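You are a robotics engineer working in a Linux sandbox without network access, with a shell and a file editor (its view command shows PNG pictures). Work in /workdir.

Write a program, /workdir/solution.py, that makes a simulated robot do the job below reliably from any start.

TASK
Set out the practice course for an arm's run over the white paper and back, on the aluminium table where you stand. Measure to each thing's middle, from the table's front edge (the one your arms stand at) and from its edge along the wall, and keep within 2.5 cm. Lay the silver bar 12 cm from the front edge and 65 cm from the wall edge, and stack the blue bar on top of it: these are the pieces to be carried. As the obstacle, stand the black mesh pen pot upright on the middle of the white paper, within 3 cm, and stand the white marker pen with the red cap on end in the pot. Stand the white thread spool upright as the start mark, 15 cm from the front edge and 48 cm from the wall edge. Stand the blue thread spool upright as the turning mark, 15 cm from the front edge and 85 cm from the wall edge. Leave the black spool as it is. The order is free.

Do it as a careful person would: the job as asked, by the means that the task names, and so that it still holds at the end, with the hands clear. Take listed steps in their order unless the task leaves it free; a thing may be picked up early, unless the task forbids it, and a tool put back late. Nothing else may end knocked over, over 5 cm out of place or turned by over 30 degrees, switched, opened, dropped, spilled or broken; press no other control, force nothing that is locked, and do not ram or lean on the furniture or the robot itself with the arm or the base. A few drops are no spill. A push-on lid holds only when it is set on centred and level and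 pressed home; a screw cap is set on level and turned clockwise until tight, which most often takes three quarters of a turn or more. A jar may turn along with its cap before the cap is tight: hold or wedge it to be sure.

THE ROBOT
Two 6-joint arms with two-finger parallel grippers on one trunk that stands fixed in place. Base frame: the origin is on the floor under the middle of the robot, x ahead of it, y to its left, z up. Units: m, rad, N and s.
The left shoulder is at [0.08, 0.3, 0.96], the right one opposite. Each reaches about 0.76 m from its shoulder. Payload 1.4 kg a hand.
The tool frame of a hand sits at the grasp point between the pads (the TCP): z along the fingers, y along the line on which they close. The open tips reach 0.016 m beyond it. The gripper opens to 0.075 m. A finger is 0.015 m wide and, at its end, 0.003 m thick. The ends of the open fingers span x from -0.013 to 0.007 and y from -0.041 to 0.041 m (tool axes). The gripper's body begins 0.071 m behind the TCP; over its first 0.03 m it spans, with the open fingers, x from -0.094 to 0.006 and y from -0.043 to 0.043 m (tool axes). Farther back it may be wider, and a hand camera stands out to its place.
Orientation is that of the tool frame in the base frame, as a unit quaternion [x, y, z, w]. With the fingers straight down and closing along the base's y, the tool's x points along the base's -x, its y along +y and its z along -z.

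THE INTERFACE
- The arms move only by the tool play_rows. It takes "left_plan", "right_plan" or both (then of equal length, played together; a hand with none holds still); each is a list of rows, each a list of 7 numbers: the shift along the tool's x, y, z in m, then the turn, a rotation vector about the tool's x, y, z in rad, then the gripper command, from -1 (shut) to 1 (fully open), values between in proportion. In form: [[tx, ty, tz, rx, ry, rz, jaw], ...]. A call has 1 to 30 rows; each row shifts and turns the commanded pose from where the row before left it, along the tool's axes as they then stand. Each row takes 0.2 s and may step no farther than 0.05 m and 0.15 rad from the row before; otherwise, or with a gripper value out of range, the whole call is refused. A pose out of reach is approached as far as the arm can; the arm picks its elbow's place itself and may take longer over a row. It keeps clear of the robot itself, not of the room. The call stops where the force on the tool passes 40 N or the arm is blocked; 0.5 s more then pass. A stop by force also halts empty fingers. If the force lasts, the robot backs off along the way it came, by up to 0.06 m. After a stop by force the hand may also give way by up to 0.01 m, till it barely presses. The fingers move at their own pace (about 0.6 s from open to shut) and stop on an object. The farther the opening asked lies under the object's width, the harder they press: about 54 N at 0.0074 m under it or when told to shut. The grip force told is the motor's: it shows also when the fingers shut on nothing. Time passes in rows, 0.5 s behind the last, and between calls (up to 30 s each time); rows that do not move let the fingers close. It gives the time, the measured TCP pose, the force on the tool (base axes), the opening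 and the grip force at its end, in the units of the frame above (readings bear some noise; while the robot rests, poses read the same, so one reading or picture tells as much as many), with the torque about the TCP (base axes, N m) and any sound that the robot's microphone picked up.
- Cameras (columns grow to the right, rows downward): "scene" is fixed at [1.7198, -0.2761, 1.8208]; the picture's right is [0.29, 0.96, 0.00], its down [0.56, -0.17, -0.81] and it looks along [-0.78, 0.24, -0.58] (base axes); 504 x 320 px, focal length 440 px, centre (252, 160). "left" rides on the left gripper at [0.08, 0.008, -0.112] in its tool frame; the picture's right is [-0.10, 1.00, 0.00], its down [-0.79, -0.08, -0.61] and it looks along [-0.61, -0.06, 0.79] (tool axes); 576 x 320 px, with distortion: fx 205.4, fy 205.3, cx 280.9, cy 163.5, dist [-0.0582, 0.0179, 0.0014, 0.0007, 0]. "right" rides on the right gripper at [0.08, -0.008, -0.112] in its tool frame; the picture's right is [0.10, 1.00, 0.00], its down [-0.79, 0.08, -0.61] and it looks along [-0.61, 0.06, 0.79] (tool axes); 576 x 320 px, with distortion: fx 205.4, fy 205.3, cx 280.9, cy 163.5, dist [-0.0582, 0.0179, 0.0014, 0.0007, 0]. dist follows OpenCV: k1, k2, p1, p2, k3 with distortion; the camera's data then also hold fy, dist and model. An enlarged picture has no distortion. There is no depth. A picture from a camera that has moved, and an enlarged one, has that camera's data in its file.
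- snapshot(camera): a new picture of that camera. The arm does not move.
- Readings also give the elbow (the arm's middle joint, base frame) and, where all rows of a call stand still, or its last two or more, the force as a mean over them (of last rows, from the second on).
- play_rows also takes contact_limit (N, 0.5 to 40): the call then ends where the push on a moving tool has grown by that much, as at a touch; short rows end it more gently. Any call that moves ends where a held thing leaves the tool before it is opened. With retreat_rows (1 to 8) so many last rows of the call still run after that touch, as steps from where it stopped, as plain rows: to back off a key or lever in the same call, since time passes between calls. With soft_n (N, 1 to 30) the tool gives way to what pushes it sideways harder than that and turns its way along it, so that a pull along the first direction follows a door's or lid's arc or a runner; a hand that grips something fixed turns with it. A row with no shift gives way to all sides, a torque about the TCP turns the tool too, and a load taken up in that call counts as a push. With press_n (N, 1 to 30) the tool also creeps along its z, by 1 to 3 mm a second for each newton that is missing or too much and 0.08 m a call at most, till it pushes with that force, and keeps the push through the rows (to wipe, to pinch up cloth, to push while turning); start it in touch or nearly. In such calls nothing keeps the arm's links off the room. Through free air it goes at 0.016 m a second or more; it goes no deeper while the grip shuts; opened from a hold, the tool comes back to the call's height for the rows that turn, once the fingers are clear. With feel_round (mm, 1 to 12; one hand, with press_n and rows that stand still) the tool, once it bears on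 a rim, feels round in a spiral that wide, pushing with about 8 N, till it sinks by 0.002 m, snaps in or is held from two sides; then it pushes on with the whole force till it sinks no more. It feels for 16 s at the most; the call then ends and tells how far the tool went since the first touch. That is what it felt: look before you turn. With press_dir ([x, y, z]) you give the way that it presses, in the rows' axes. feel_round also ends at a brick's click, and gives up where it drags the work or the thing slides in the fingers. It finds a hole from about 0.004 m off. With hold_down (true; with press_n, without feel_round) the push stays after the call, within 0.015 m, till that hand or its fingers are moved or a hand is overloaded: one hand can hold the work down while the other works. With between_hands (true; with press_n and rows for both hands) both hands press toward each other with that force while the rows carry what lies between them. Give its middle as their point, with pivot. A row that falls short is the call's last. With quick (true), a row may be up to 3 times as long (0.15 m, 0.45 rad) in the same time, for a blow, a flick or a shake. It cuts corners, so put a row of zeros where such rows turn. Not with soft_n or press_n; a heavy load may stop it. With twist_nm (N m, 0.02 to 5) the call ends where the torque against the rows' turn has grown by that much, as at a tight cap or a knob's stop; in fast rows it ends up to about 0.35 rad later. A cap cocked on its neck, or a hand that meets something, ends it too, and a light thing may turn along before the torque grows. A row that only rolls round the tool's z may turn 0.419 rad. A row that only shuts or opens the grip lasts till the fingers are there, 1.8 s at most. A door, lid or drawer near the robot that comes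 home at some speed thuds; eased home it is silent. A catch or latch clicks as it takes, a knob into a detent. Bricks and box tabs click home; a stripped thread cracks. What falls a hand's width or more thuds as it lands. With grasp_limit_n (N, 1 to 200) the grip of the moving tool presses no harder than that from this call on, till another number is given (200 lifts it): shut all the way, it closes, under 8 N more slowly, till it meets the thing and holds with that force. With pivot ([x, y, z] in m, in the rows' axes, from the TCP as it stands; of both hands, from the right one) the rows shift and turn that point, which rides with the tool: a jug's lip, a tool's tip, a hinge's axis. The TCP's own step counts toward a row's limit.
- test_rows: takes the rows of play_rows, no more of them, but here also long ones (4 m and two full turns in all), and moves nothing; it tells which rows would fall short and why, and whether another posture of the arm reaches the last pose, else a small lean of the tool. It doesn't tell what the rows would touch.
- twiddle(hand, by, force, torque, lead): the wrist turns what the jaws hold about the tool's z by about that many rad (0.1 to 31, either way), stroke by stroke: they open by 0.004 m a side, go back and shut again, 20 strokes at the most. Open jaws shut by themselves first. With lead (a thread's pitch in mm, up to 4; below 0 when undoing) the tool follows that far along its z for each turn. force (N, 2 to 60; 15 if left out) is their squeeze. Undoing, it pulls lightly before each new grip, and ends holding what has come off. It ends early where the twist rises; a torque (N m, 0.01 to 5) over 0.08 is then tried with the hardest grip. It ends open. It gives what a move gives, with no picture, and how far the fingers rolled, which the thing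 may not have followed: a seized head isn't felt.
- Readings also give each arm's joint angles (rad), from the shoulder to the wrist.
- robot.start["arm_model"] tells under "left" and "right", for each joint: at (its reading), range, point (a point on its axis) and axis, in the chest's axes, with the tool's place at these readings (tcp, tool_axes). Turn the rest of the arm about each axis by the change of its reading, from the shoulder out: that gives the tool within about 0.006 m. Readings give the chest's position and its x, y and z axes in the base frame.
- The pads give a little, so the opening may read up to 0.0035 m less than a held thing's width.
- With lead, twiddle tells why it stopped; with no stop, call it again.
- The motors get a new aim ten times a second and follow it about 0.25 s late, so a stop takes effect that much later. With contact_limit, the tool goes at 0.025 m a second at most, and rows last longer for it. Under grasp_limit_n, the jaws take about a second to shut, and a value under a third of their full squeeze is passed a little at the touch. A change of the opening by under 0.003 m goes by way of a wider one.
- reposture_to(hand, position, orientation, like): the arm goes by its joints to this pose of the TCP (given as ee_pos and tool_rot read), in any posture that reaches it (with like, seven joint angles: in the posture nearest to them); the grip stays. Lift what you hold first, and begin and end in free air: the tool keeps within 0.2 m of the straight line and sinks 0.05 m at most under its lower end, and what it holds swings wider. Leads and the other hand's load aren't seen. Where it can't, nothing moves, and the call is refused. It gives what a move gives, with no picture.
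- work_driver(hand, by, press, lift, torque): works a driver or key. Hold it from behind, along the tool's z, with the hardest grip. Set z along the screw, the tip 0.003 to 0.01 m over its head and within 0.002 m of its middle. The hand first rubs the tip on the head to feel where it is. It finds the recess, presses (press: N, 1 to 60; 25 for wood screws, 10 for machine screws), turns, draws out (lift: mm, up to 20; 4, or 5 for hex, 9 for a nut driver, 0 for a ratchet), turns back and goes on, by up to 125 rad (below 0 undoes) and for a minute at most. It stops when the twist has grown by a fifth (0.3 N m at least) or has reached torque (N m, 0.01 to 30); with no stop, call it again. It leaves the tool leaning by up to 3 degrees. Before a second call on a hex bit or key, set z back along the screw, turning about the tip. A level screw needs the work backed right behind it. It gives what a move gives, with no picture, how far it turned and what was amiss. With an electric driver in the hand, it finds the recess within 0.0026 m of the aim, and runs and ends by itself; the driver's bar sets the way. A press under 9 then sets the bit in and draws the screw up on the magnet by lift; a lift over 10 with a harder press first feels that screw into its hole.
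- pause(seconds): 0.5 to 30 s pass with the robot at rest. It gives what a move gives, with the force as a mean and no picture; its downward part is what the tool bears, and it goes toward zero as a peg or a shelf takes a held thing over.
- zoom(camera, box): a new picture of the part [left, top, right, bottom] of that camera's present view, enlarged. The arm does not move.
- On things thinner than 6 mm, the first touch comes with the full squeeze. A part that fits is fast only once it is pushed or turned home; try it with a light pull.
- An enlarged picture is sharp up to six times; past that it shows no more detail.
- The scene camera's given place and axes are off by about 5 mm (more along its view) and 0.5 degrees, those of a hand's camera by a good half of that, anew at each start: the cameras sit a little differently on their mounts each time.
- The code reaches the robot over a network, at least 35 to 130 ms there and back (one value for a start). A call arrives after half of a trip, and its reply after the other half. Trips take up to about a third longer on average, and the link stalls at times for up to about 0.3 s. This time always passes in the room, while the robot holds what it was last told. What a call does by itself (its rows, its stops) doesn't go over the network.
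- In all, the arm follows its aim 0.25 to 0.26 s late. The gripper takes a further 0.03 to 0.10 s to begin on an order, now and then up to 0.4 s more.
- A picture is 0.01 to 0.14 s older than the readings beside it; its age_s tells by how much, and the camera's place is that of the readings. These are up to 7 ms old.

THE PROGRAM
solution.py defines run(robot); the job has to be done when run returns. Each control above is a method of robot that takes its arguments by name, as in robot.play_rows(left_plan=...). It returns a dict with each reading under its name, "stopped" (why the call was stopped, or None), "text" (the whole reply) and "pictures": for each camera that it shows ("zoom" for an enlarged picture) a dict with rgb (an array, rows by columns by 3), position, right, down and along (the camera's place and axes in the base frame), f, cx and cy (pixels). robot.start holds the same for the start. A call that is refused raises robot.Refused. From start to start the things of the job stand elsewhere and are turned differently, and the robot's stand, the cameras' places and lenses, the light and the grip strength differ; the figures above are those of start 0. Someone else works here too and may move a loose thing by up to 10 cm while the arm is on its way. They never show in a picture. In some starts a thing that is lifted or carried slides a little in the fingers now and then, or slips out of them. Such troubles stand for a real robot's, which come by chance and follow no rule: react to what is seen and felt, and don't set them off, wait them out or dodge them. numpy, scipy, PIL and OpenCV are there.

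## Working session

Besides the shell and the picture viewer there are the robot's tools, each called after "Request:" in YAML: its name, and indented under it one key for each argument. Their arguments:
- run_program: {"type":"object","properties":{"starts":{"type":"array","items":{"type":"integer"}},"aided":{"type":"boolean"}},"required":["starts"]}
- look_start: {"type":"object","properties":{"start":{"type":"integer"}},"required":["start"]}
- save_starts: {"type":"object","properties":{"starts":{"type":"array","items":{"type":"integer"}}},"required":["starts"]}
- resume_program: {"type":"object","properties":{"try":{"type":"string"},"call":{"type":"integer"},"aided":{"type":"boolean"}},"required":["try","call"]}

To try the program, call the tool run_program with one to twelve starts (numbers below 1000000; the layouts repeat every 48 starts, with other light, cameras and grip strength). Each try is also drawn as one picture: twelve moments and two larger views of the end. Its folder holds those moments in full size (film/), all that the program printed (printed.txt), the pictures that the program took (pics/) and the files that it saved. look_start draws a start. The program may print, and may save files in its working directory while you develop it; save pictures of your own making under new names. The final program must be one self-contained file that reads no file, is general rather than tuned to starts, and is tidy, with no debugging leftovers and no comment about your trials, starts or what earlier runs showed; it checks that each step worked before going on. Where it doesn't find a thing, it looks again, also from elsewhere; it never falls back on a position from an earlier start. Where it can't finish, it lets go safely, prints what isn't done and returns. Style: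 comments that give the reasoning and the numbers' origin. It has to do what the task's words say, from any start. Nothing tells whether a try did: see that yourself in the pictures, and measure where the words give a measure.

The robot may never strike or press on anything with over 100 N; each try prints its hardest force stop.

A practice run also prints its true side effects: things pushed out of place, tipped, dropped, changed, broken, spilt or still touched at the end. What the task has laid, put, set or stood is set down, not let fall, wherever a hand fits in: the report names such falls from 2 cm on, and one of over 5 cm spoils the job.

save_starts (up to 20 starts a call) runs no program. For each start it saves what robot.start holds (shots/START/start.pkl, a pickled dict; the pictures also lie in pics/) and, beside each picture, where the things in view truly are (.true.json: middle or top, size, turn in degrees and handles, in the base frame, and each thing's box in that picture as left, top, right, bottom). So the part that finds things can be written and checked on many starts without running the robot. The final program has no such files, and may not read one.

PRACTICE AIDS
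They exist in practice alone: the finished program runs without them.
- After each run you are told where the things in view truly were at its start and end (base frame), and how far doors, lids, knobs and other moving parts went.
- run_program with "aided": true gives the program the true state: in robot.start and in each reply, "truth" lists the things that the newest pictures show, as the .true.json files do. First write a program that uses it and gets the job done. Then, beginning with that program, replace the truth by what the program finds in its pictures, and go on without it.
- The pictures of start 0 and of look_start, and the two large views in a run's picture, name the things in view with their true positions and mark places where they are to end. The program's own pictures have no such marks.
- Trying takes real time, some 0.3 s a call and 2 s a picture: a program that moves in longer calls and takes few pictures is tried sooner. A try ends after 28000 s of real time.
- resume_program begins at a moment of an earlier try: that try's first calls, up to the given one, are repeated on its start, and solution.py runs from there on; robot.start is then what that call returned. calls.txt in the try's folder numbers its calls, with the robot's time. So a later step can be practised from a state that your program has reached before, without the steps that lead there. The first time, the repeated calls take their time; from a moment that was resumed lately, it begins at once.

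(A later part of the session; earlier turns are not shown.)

View /tmp/x.png

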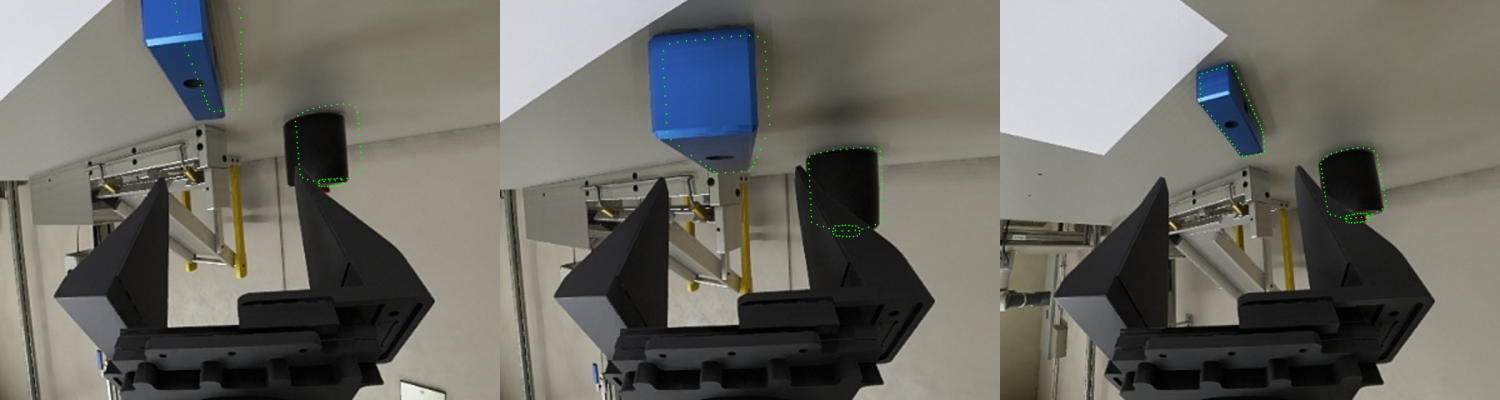

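```bash
cd /workdir && ls && wc -l src/*.py && cat src/p1_model.py src/p2_vision.py
```

```text
build.sh
dev
mont.py
pics
runs
shots
solution.py
src
src_010
start0
tab.py
view
  309 src/p1_model.py
  354 src/p2_vision.py
  148 src/p3_calib.py
  458 src/p4_plan.py
  359 src/p5_act.py
 1628 total
"""Set out the practice course on the aluminium table.

The scene camera maps the table and the things on it.  A few pictures from the hand cameras
then tie that map to the arms, whose readings are some degrees off.  From there on the program
loops: look, choose a move that brings the course nearer to done, carry it out, look again.

Units are m, rad, N and s, in the robot's base frame.
"""
from collections import Counter
from contextlib import suppress
from dataclasses import dataclass, replace
from itertools import islice

import cv2
import numpy as np
from scipy.optimize import least_squares
from scipy.sparse.csgraph import dijkstra
from scipy.spatial.transform import Rotation

DEG = np.pi / 180
UP = np.array([0.0, 0.0, 1.0])

# ---------------------------------------------------------------------------- the workplace

TABLE_Z = 0.85            # height of the table top
TABLE_WIDTH = 1.196       # from the wall edge to the free edge, where the monitor's desk begins

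# The task's measures: (from the front edge, from the wall edge).
MARKS = {"silver bar": (0.12, 0.65), "white spool": (0.15, 0.48), "blue spool": (0.15, 0.85)}

# The bar feeder is bolted to the table.  Boxes round its channel and its chute, as
# (from the front edge: least, most; from the wall edge: least, most; height).
FEEDER = [(0.38, 1.0, 0.25, 0.345, 0.11), (0.47, 1.0, 0.0, 0.27, 0.32)]


# ---------------------------------------------------------------------------- geometry

def turn(axis, angle):
    """Rotation matrices about base axis 0, 1 or 2, for an angle or an array of angles."""
    angle = np.asarray(angle, float)
    i, j = (axis + 1) % 3, (axis + 2) % 3
    matrix = np.zeros(angle.shape + (3, 3))
    matrix[..., axis, axis] = 1
    matrix[..., i, i] = matrix[..., j, j] = np.cos(angle)
    matrix[..., j, i] = np.sin(angle)
    matrix[..., i, j] = -np.sin(angle)
    return matrix


def rotation(vector):
    return Rotation.from_rotvec(vector).as_matrix()


def wrap(angle, period=2 * np.pi):
    return (angle + period / 2) % period - period / 2


def unit(vectors):
    return vectors / (np.linalg.norm(vectors, axis=-1, keepdims=True) + 1e-12)


def heading(yaw):
    return np.stack([np.cos(yaw), np.sin(yaw), np.zeros_like(yaw)], -1)


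def grid(*axes):
    """All combinations of the given values, one to a row."""
    return np.stack(np.meshgrid(*axes, indexing="ij"), -1).reshape(-1, len(axes))


def lathe(*profile, count=32):
    """Corners of a round solid about z, from (radius, z) pairs."""
    circle = heading(np.linspace(0, 2 * np.pi, count, endpoint=False))
    return np.vstack([radius * circle + z * UP for radius, z in profile])


def cuboid(*size):
    return grid(*[(-length / 2, length / 2) for length in size])


@dataclass(frozen=True)
class Table:
    """The corner where the front edge meets the wall edge, and the way the table runs back."""
    corner: np.ndarray
    yaw: float

    def point(self, front, wall, height=0.0):
        front, wall, height = (np.asarray(v, float)[..., None] for v in (front, wall, height))
        return (self.corner + front * heading(self.yaw) + wall * heading(self.yaw - np.pi / 2)
                + height * UP)

    def measure(self, points):
        """(from the front edge, from the wall edge, height) of points."""
        return (points - self.corner) @ turn(2, self.yaw) * [1, -1, 1]


def feeder_corners(table):
    return [table.point(*grid(box[:2], box[2:4], (0, box[4])).T) for box in FEEDER]


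# ---------------------------------------------------------------------------- the things

STANDING, LYING = 0.0, np.pi / 2


@dataclass(frozen=True)
class Shape:
    """A thing's measures, about its middle, with z along its length (towards top or cap).

    parts are convex pieces as (colour cue, corners, number of outline points to look at);
    the first part is the one by which the thing is spotted.  rests are the ways in which it
    can come to rest on the table, the usual one first.  period is the turn after which it
    looks the same again.
    """
    radius: float
    length: float
    parts: tuple
    rests: tuple
    period: float = 2 * np.pi


def spool(radius, cue, rests=(STANDING, LYING)):
    """90 mm high: thread with a rounded foot and a shoulder, and a red core that stands out."""
    core = lathe((0.0125, 0.037), (0.0138, 0.042), (0.013, 0.045))
    thread = lathe((radius - 0.002, -0.042), (radius, -0.038), (radius - 0.0003, 0.031),
                   (0.016, 0.0385))
    return Shape(radius, 0.09, (("red", core, 20), (cue, thread, 44)), rests)


# All measures are taken from enlarged pictures.  The bars have 2 mm chamfers and a cross hole.
BAR = np.vstack([cuboid(*(np.array([0.021, 0.021, 0.101]) + 0.004 * axis)) for axis in np.eye(3)])
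BAR_TOP = grid([-0.0125], (-0.0108, 0.0108), (-0.051, 0.051))
BAR_HOLE = lathe((0.005, 0.0), count=16)[:, ::-1] + [-0.0125, 0, 0.014]
SHAPES = {
    "paper": Shape(0.177, 0.0, (("paper", cuboid(0.216, 0.279, 0.0), 80),), (STANDING,), np.pi),
    "black spool": spool(0.0355, "dark", (STANDING,)),
    "blue spool": spool(0.0225, "blue"),
    "blue bar": Shape(0.0125, 0.105, (("blue", BAR, 48),), (LYING,), np.pi),
    "marker": Shape(0.009, 0.135, (
        ("red", lathe((0.0092, 0.021), (0.0092, 0.0626), (0.0079, 0.0675)), 24),
        ("red", lathe((0.0083, -0.0675), (0.0083, -0.06)), 10),
        ("any", lathe((0.0084, -0.06), (0.0084, 0.021)), 28)), (LYING,)),
    "white spool": spool(0.0285, "any"),
    "pot": Shape(0.04, 0.098, (
        ("dark", lathe((0.04, -0.049), (0.04, -0.0405)), 36),
        ("dark", lathe((0.0405, 0.0425), (0.0405, 0.049)), 36)), (STANDING, LYING)),
    # Bare metal mirrors the room, so its faces have no colour of their own; only its hole has.
    "silver bar": Shape(0.0125, 0.105, (("dark", BAR_HOLE, 12), ("any", BAR_TOP, 36),
                                        ("any", BAR, 40)), (LYING,)),
}


@dataclass(frozen=True, eq=False)
class Thing:
    """Where a thing is.  Its length leans by lean from upright towards yaw."""
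    name: str
    centre: np.ndarray
    yaw: float
    lean: float

    @property
    def shape(self):
        return SHAPES[self.name]

    @property
    def lying(self):
        return self.lean == LYING

    @property
    def axes(self):
        return turn(2, self.yaw) @ turn(1, self.lean)

    def parts(self):
        return [(cue, corners @ self.axes.T + self.centre, count)
                for cue, corners, count in self.shape.parts]

    def corners(self):
        return np.vstack([corners for _, corners, _ in self.parts()])

    def shifted(self, step):
        """Moved by (x, y, yaw)."""
        return replace(self, centre=self.centre + [step[0], step[1], 0], yaw=self.yaw + step[2])

    def away(self, other):
        """How far the other thing's middle is, seen from above."""
        return np.linalg.norm((self.centre - other.centre)[:2])

    def distance(self, points):
        """How far points are outside the thing; below 0 inside.  The pot is an open tube."""
        x, y, z = np.moveaxis((points - self.centre) @ self.axes, -1, 0)
        across = np.maximum(abs(x), abs(y)) if "bar" in self.name else np.hypot(x, y)
        across = across - self.shape.radius
        if self.name == "pot":
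            across = abs(across + 0.001) - 0.0015
        along = abs(z) - self.shape.length / 2
        return np.hypot(across.clip(0), along.clip(0)) + np.maximum(across, along).clip(None, 0)


def on_top(thing):
    """Whether the thing is a bar that lies on the other one."""
    return "bar" in thing.name and thing.centre[2] > TABLE_Z + 2 * thing.shape.radius


def resting(name, place, yaw, lean):
    """The thing at rest on the table at place (x, y)."""
    shape = SHAPES[name]
    height = shape.radius if lean == LYING else shape.length / 2
    return Thing(name, np.array([place[0], place[1], TABLE_Z + height]), yaw, lean)


# ---------------------------------------------------------------------------- the arms

# Links as robot.start["arm_model"] gives them: a turntable, three joints with parallel axes,
# then a wrist whose two axes meet at WRIST (tool axes, from the TCP).
SHOULDER_OUT, SHOULDER_Z = 0.02, 0.96
UPPER_ARM, FOREARM, WRIST_LINK = 0.264, 0.2522, 0.074
ELBOW_STRAIGHT = 0.2403   # the elbow's reading with the arm stretched
WRIST = np.array([-0.044, 0.0, -0.1663])
FINGERS_DOWN = np.diag([-1.0, 1.0, -1.0])
JOINTS = [0, 1, 3, 4, 5, 6]   # the readings list a seventh joint that this arm lacks
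OPENING = 0.075


def tool_axes(poses):
    """Tool axes of poses (x, y, z, yaw, tilt): the fingers lean by tilt from down towards yaw.

    The line on which they close is always level, so that they square up whatever they grip.
    """
    return turn(2, poses[..., 3]) @ turn(1, -poses[..., 4]) @ FINGERS_DOWN


class Arm:
    """Kinematics of one arm, and its errors.

    A joint's true angle is its reading plus its offset, and the whole arm is off by shift.
    """

    def __init__(self, side, model):
        self.side = side
        self.sign = 1 if side == "left" else -1     # the arms are mirror images
        self.foot = np.array([*model["point"][0][:2], 0.0])
        self.limits = np.array(model["range"])[JOINTS]
        self.offsets = np.zeros(6)
        self.shift = np.zeros(3)
        self.mount = np.zeros(6)    # the hand camera's turn and shift on its mount, tool axes

    def links(self, angles):
        """Places of the shoulder, the elbow, the forearm's end and the wrist."""
        outward = heading(-self.sign * angles[..., 0])
        pitch = np.cumsum(angles[..., 1:4], -1) - [0, ELBOW_STRAIGHT, 0]
        places = [self.foot + SHOULDER_OUT * outward + SHOULDER_Z * UP]
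        for i, length in enumerate((UPPER_ARM, FOREARM, WRIST_LINK)):
            lean = pitch[..., i, None]
            places.append(places[-1] + length * (np.sin(lean) * outward + np.cos(lean) * UP))
        return places

    def forward(self, angles):
        """TCP and tool axes for joint angles."""
        axes = (turn(2, -self.sign * angles[..., 0]) @ turn(1, angles[..., 1:4].sum(-1) - np.pi)
                @ turn(0, self.sign * (angles[..., 4] - np.pi / 2))
                @ turn(2, self.sign * angles[..., 5]) @ FINGERS_DOWN)
        return self.links(angles)[-1] - axes @ WRIST, axes

    def inverse(self, tcp, axes):
        """Joint angles for tool poses, and the slack left in the tightest joint (below 0: none)."""
        wrist = tcp + axes @ WRIST - self.foot
        bearing = np.arctan2(wrist[..., 1], wrist[..., 0])
        local = turn(2, -bearing) @ axes @ FINGERS_DOWN
        pitch = np.arctan2(local[..., 0, 2], local[..., 2, 2]) + np.pi
        out = np.hypot(wrist[..., 0], wrist[..., 1]) - SHOULDER_OUT - WRIST_LINK * np.sin(pitch)
        high = wrist[..., 2] - SHOULDER_Z - WRIST_LINK * np.cos(pitch)
        cosine = (out ** 2 + high ** 2 - UPPER_ARM ** 2 - FOREARM ** 2) / (2 * UPPER_ARM * FOREARM)
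        bend = np.arccos(np.clip(cosine, -1, 1))
        shoulder = np.arctan2(out, high) - np.arctan2(FOREARM * np.sin(bend),
                                                      UPPER_ARM + FOREARM * np.cos(bend))
        angles = np.stack([
            -self.sign * bearing, shoulder, bend + ELBOW_STRAIGHT,
            wrap(pitch - shoulder - bend - ELBOW_STRAIGHT),
            np.pi / 2 - self.sign * np.arcsin(np.clip(local[..., 1, 2], -1, 1)),
            self.sign * np.arctan2(local[..., 1, 0], local[..., 1, 1])], -1)
        reading = angles - self.offsets
        slack = np.minimum(reading - self.limits[:, 0], self.limits[:, 1] - reading).min(-1)
        # An elbow within 0.2 rad of straight adds under 3 mm of reach and follows poorly, and
        # a wrist bent far sideways brings two axes into line, so that they spin round.
        return angles, np.min([slack, np.minimum(bend, bend - self.offsets[2]) - 0.2,
                               1.15 - abs(angles[..., 4] - np.pi / 2)], 0)

    def slack(self, poses):
        return self.inverse(poses[..., :3] - self.shift, tool_axes(poses))[1]

    def bearing(self, points):
        return np.arctan2(points[..., 1] - self.foot[1], points[..., 0] - self.foot[0])

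    def out_to(self, point):
        return np.linalg.norm((point - self.foot)[:2])

    def read(self, reply):
        """TCP and tool axes as the motors tell them."""
        return (np.array(reply[self.side + "_ee_pos"]),
                Rotation.from_quat(reply[self.side + "_tool_rot"]).as_matrix())

    def true(self, tcp, axes):
        """Where the tool truly is when it reads as given."""
        tcp, axes = self.forward(self.inverse(tcp, axes)[0] + self.offsets)
        return tcp + self.shift, axes

    def command(self, tcp, axes):
        """What the tool must read to be truly as given."""
        return self.forward(self.inverse(tcp - self.shift, axes)[0] - self.offsets)


# ---------------------------------------------------------------------------- pictures

# The step across an outline that counts as a full match, for each colour cue.
FULL_CONTRAST = {"red": 0.2, "blue": 0.15, "dark": 0.35, "paper": 0.12, "any": 0.12}

# Convex pieces of the gripper, in tool axes, measured in enlarged scene pictures.  A finger is a
# three-cornered plate; its corners are (x, thickness outward from its inner face, z).
FINGER = np.array([(x, y * thick, z) for x, z, thick in (
    (0.0076, 0.016, 0.003), (-0.005, 0.016, 0.003), (-0.047, -0.035, 0.013),
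    (0.0076, -0.071, 0.029), (-0.094, -0.05, 0.029), (-0.094, -0.071, 0.029)) for y in (0, 1)])
PALM = grid((-0.094, 0.008), (-0.05, 0.05), (-0.11, -0.058))


def fingers(opening):
    return [(FINGER + [0, opening / 2, 0]) * [1, side, 1] for side in (-1, 1)]


def arm_pieces(arm, readings):
    """Convex pieces that enclose an arm and its hand."""
    tcp, axes = arm.true(*arm.read(readings))
    joints = arm.links(arm.inverse(tcp, axes)[0])
    hand = fingers(readings[arm.side + "_grip_width"]) + [
        PALM, grid((-0.08, 0), (-0.035, 0.035), (-0.2, -0.1)), grid((0, 0.1), (-0.02, 0.02), (-0.135, -0.105))]
    return ([piece @ axes.T + tcp for piece in hand]
            + [np.vstack([cuboid(0.07, 0.07, 0.07) + end for end in link]) for link in zip(joints, joints[1:])])


def sample(image, pixels):
    """Interpolated values of an image at an array of (column, row) pairs."""
    flat = pixels.reshape(-1, 2).astype(np.float32)
    padded = np.resize(flat, (len(flat) // 1024 + 1, 1024, 2))    # remap wants a 2-D block
    values = cv2.remap(image, padded, None, cv2.INTER_LINEAR, borderMode=cv2.BORDER_REPLICATE)
    return values.reshape(-1, *image.shape[2:])[:len(flat)].reshape(
        pixels.shape[:-1] + image.shape[2:])


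def outline(corners, eye, count):
    """Evenly spaced points on a convex solid's outline as seen from eye, with its tangents."""
< truncated lines 370-408 >
... + 12
            red, green, blue = image.transpose(2, 0, 1)
            if name == "red":       # orange and yellow have far more green than blue
                values = np.maximum(red - green - np.abs(green - blue), 0) / (red + green)
            elif name == "blue":
                values = np.maximum((blue - red) / (blue + red), -0.05)
            elif name == "dark":
                values = -np.log(red + green + blue)
            elif name == "paper":   # lighter than the table, and bluer even than its glare
                values = 2 * np.log(blue / green) + 0.5 * np.log(green)
            else:
                values = np.log(image) / np.sqrt(3, dtype=np.float32)
            self.cues[name, blur] = values
        return self.cues[name, blur]

    def contrast(self, name, inside, outside, blur=0.7):
        """The step of a cue from pixels inside an outline to pixels outside; 1 is a full match."""
        step = sample(self.cue(name, blur), inside) - sample(self.cue(name, blur), outside)
        return (np.linalg.norm(step, axis=-1) if name == "any" else step) / FULL_CONTRAST[name]

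    def match(self, name, pixels, normals, hidden, blur):
        """How well outlines, one to a row, lie on steps of a cue: about 1 where they do."""
        step = self.contrast(name, pixels - 1.6 * blur * normals, pixels + 1.6 * blur * normals, blur)
        return np.where(self.clear(pixels, hidden), np.tanh(step) + 0.1 * step.clip(0, 4), 0.2).mean(1)

    def pixels(self, points, place=None, axes=None):
        if place is None:
            place, axes = self.place, self.axes
        local = (points - place) @ axes
        flat = local[..., :2] / np.maximum(local[..., 2:], 1e-3)
        if self.distortion is not None:     # OpenCV's model, held steady outside the picture
            k1, k2, p1, p2, k3 = self.distortion
            x, y = flat[..., 0], flat[..., 1]
            r2 = np.minimum(x * x + y * y, 4)
            gain = 1 + r2 * (k1 + r2 * (k2 + r2 * k3))
            flat = np.stack([x * gain + 2 * p1 * x * y + p2 * (r2 + 2 * x * x),
                             y * gain + p1 * (r2 + 2 * y * y) + 2 * p2 * x * y], -1)
        return flat * self.focal + self.middle

    def in_front(self, points):
        return ((points - self.place) @ self.axes[:, 2]).min() > 0.015

    def clear(self, pixels, hidden):
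        """Whether pixels lie in the picture and are not marked in hidden."""
        return ((pixels > 1) & (pixels < self.size - 2)).all(-1) & (sample(hidden, pixels) == 0)

    def cover(self, mask, corners, grow):
        """Mark a convex solid in mask, with grow pixels to spare."""
        if self.in_front(corners):
            hull = cv2.convexHull(np.clip(self.pixels(corners), -3000, 3000).astype(np.float32))
            hull = np.round(hull).astype(np.int32)
            cv2.fillConvexPoly(mask, hull, 1)
            cv2.polylines(mask, [hull], True, 1, 2 * grow + 1)

    def hidden_by(self, others, behind=None):
        """Mask of the pixels that are blind or show other things (those before behind, if given)."""
        mask = self.blind.copy()
        for other in others:
            nearer = behind is None or behind.name == "paper" or (
                np.linalg.norm(other.centre - self.place) < np.linalg.norm(behind.centre - self.place))
            if nearer and other.name != "paper":
                self.cover(mask, other.corners(), 1)
        return mask

    def traced(self, corners, count):
        """Points on a solid's outline, their pixels and the outward normals there."""
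        points, tangents = outline(corners, self.place, count)
        pixels = self.pixels(points)
        normals = unit(self.pixels(points + 1e-4 * tangents) - pixels)[:, ::-1] * [1, -1]
        normals *= np.sign(((pixels - pixels.mean(0)) * normals).sum())
        return points, pixels, normals


class HandView(View):
    """A hand camera's picture, with the readings that it was taken at."""

    def __init__(self, picture, arm, reply):
        super().__init__(picture)
        self.arm = arm
        self.tcp, tool = arm.read(reply)
        self.angles = arm.inverse(self.tcp, tool)[0]
        self.mounted = tool.T @ (self.place - self.tcp), tool.T @ self.axes
        # The mount is up to 3 mm off, which is 6 pixels at the fingers.
        for piece in fingers(reply[arm.side + "_grip_width"]) + [PALM]:
            self.cover(self.blind, piece @ tool.T + self.tcp, 6)
        self.place, self.axes = self.camera(arm.offsets, arm.shift, arm.mount)

    def camera(self, offsets, shift, mount):
        """The camera's place and axes, if the arm has these errors."""
        tcp, tool = self.arm.forward(self.angles + offsets)
        return (tcp + shift + tool @ (self.mounted[0] + mount[3:]),
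                tool @ rotation(mount[:3]) @ self.mounted[1])


def tiles(view):
    """Boxes of the scene picture that cover the workplace, enlarged to about 1.4 mm a pixel."""
    points = grid(np.arange(0.25, 0.92, 0.03), np.arange(-0.52, 0.86, 0.03), (TABLE_Z, TABLE_Z + 0.12))
    pixels = view.pixels(points)
    pixels = pixels[view.clear(pixels, view.blind)]
    depth = np.mean((points - view.place) @ view.axes[:, 2])
    size = view.size / min(6, depth / view.focal[0] / 0.0014)
    low, high, overlap = pixels.min(0), pixels.max(0), 0.12 * size
    counts = np.ceil((high - low - overlap) / (size - overlap)).astype(int)
    corners = grid(*map(np.linspace, low, high - size, counts)).clip(0, view.size - size)
    return [np.r_[corner, corner + size].tolist() for corner in corners
            if (abs(pixels - corner - size / 2) < (size - overlap) / 2).all(1).any()]


def stitch(pictures):
    """One picture from equally enlarged ones.  Their exposures differ, so the seams are faded."""
    middles = np.array([[p["cx"], p["cy"]] for p in pictures])
    middle = middles.max(0)
    height, width = pictures[0]["rgb"].shape[:2]
    size = tuple(np.ceil(middle - middles.min(0) + [width, height]).astype(int))
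    rows, columns = np.ogrid[:height, :width]
    fade = (np.minimum(rows + 1, height - rows).clip(0, 30)
            * np.minimum(columns + 1, width - columns).clip(0, 30))[..., None]
    total = 0
    for picture, own in zip(pictures, middles):
        scale = pictures[0]["f"] / picture["f"]
        weighed = np.dstack([picture["rgb"] * fade, fade]).astype(np.float32)
        total = total + cv2.warpAffine(weighed, np.c_[scale * np.eye(2), middle - scale * own], size)
    view = View({**pictures[0], "cx": middle[0], "cy": middle[1],
                 "rgb": total[..., :3] / np.maximum(total[..., 3:], 1e-3)})
    view.blind = cv2.dilate((total[..., 3] < 0.5).astype(np.uint8), np.ones((13, 13), np.uint8))
    return view


# ---------------------------------------------------------------------------- finding things

@dataclass
class Edges:
    """Edges found for a thing's outline: its points (own axes), and pixels and normals seen."""
    points: np.ndarray
    pixels: np.ndarray
    normals: np.ndarray
    support: float      # share of the visible outline that has an edge right at it
    visible: float      # share of the outline that is in view

    def misfit(self, view, thing, place=None, axes=None):
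        """How many pixels each edge lies off the outline."""
        points = self.points @ thing.axes.T + thing.centre
        return ((view.pixels(points, place, axes) - self.pixels) * self.normals).sum(1)


def find_edges(view, thing, hidden, reach):
    """Seek the thing's edges across its expected outline, up to reach pixels either way."""
    found, supports, visibles = [(np.zeros((0, 3)), np.zeros((0, 2)), np.zeros((0, 2)))], [], []
    for cue, corners, count in thing.parts():
        if not view.in_front(corners):
            visibles.append(0.0)
            continue
        points, pixels, normals = view.traced(corners, count)
        # A camera's error changes an outline's size by up to 3 %, which counts on large ones.
        slack = 0.015 * np.ptp(pixels, axis=0).clip(0, 200).mean()
        steps = np.arange(-reach - slack, reach + slack, 0.5)
        across = normals[:, None]
        line = pixels[:, None] + steps[:, None] * across
        strength = view.contrast(cue, line - across, line + across)
        best = (strength.clip(0, 3) * np.exp(-0.5 * (steps / steps[0]) ** 2)).argmax(1)
        best = best.clip(1, len(steps) - 2)
        rows = np.arange(count)
        for _ in range(2):      # the nearness weight must not pull the edge off its crest
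            best += np.sign(strength[rows, best + 1] - strength[rows, best - 1]).astype(int) * (
                np.maximum(strength[rows, best + 1], strength[rows, best - 1]) > strength[rows, best])
            best = best.clip(1, len(steps) - 2)
        before, peak, after = (strength[rows, best + i] for i in (-1, 0, 1))
        offset = steps[best] + (0.25 * (after - before)
                                / np.maximum(2 * peak - before - after, 1e-6)).clip(-0.5, 0.5)
        edge = pixels + offset[:, None] * normals
        visible = view.clear(pixels, hidden) & view.clear(edge + normals, hidden)
        good = visible & (peak > 0.3) & (peak >= np.maximum(before, after))
        found.append(((points[good] - thing.centre) @ thing.axes, edge[good], normals[good]))
        visibles.append(visible.mean())
        supports.append((good & (np.abs(offset) < 1.5 + slack)).mean())
    return Edges(*map(np.vstack, zip(*found)), sum(supports) / max(sum(visibles), 1e-6),
                 float(np.mean(visibles)))


def refine(view, thing, hidden, reach=9):
    """Slide and turn a thing on the table till its outline lies on the picture's edges."""
    for pixels in (reach, 0.7 * reach, 4, 3):
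        edges = find_edges(view, thing, hidden, pixels)
        if len(edges.points) < 10:
            break
        # The weak pull on the step holds whatever the picture leaves free, like a spool's yaw.
        fit = least_squares(
            lambda step: np.r_[edges.misfit(view, thing.shifted(step)), step / [0.02, 0.02, 0.3]],
            np.zeros(3), loss="cauchy", f_scale=max(0.8, pixels / 4), x_scale=[0.01, 0.01, 0.2])
        thing = thing.shifted(fit.x)
    return thing, find_edges(view, thing, hidden, 3)


def search(view, name, hidden, area):
    """Try a thing at all places that area admits, in all its rests; give the best few."""
    shape = SHAPES[name]
    spacing, blur, turn_step = (0.008, 4, 4 * DEG) if name == "paper" else (0.004, 1.5, 7.5 * DEG)
    places = grid(np.arange(0.2, 0.95, spacing), np.arange(-0.6, 0.8, spacing), [TABLE_Z])
    places = places[area(places)]
    places = places[view.clear(view.pixels(places), view.blind * 0) & ((places - view.place) @ view.axes[:, 2] > 0.05)]
    if len(places) == 0:
        return []
    # Skip the places where the thing's first part would not stand out from its surroundings.
    cue, spot = shape.parts[0][:2]
    width = np.sort(np.ptp(spot, axis=0))[1] * view.focal[0] / np.linalg.norm(
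        places.mean(0) - view.place)
    lively = view.cue(cue, round(width / 5, 1)) - view.cue(cue, round(width, 1))
    lively = (lively > 0.25 * FULL_CONTRAST[cue]).astype(np.uint8) * (view.blind == 0)
    # An outline changes little while the thing stays within a cell of 0.2 m.
    cells = np.floor(places / 0.2).astype(int) @ [1, 100, 0]
    shifts, tried = places * [1, 1, 0], []
    for lean in shape.rests:
        for yaw in np.arange(0, shape.period, turn_step) if lean or name == "paper" else [0.0]:
            parts = resting(name, (0, 0), yaw, lean).parts()
            likely = view.clear(view.pixels(shifts + parts[0][1].mean(0)), 1 - lively)
            for cell in np.unique(cells[likely]):
                batch = shifts[likely & (cells == cell)]
                score = 0
                for cue, corners, count in parts:
                    points, _, normals = view.traced(corners + batch.mean(0), count // 2)
                    pixels = view.pixels(points + (batch - batch.mean(0))[:, None])
                    score = score + view.match(cue, pixels, normals, hidden, blur)
                tried.append((score.max(), resting(name, batch[score.argmax()], yaw, lean)))
    picks = []
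    for _, thing in sorted(tried, key=lambda pair: -pair[0]):
        if len(picks) < 8 and not any(
                pick.lean == thing.lean and pick.away(thing) < 0.01
                and abs(wrap(pick.yaw - thing.yaw)) < 0.2 for pick in picks):
            picks.append(thing)
    return picks


def trust(edges):
    """How well a fit is borne out, from 0 to 1; a thing that is mostly hidden is trusted less."""
    return edges.support * min(1.0, edges.visible / 0.5)


def locate(view, name, others, expected, area):
    """Find a thing where it is expected, or else in area, if one is given.  None if it is not seen."""
    def fitted(thing):
        thing, edges = refine(view, thing, view.hidden_by(others, thing))
        beneath = thing.centre - 2 * thing.shape.radius * UP
        if on_top(thing) and not any("bar" in other.name and other.distance(beneath) < 0
                                     for other in others):
            return 0.0, thing
        # Seen from one side only, a half-hidden standing thing can pass for a toppled one.
        return trust(edges) - 0.1 * (thing.lean != thing.shape.rests[0]), thing

    worth, best = fitted(expected) if expected and expected.lean in expected.shape.rests else (0, None)
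    if worth >= 0.7 or not area:
        return best if worth >= 0.7 else None
    for guess in search(view, name, view.hidden_by(others), area):
        rival, thing = fitted(guess)
        # Two things cannot share a place: a like outline there is the other thing's.
        taken = any(thing.away(other) < 0.7 * (thing.shape.radius + other.shape.radius)
                    for other in others if "paper" not in (name, other.name))
        if rival > worth + 0.02 and not taken:
            worth, best = rival, thing
    return best if worth >= 0.58 else None


def marker_in_pot(view, pot):
    """The marker as it leans on the pot's rim, known by its cap, or None."""
    tried = []
    for yaw, lean, aside in grid(np.arange(0, 360, 10) * DEG, np.arange(5, 36, 6) * DEG, (-0.012, 0, 0.012)):
        marker = Thing("marker", pot.centre, yaw, lean)
        inside = np.sqrt((pot.shape.radius - 0.011) ** 2 - aside ** 2)
        at_rim = pot.centre + turn(2, yaw) @ [inside, aside, pot.shape.length / 2]
        over_middle = 0.092 / np.cos(lean) - marker.shape.length / 2    # the pot is 92 mm deep for it
        marker = replace(marker, centre=at_rim - over_middle * marker.axes[:, 2])
        cue, cap, count = marker.parts()[0]
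        if view.in_front(cap):
            _, pixels, normals = view.traced(cap, count)
            tried.append((view.match(cue, pixels[None], normals, view.blind, 1.0)[0], marker))
    score, marker = max(tried, key=lambda pair: pair[0], default=(0, None))
    return marker if score > 0.6 else None
```

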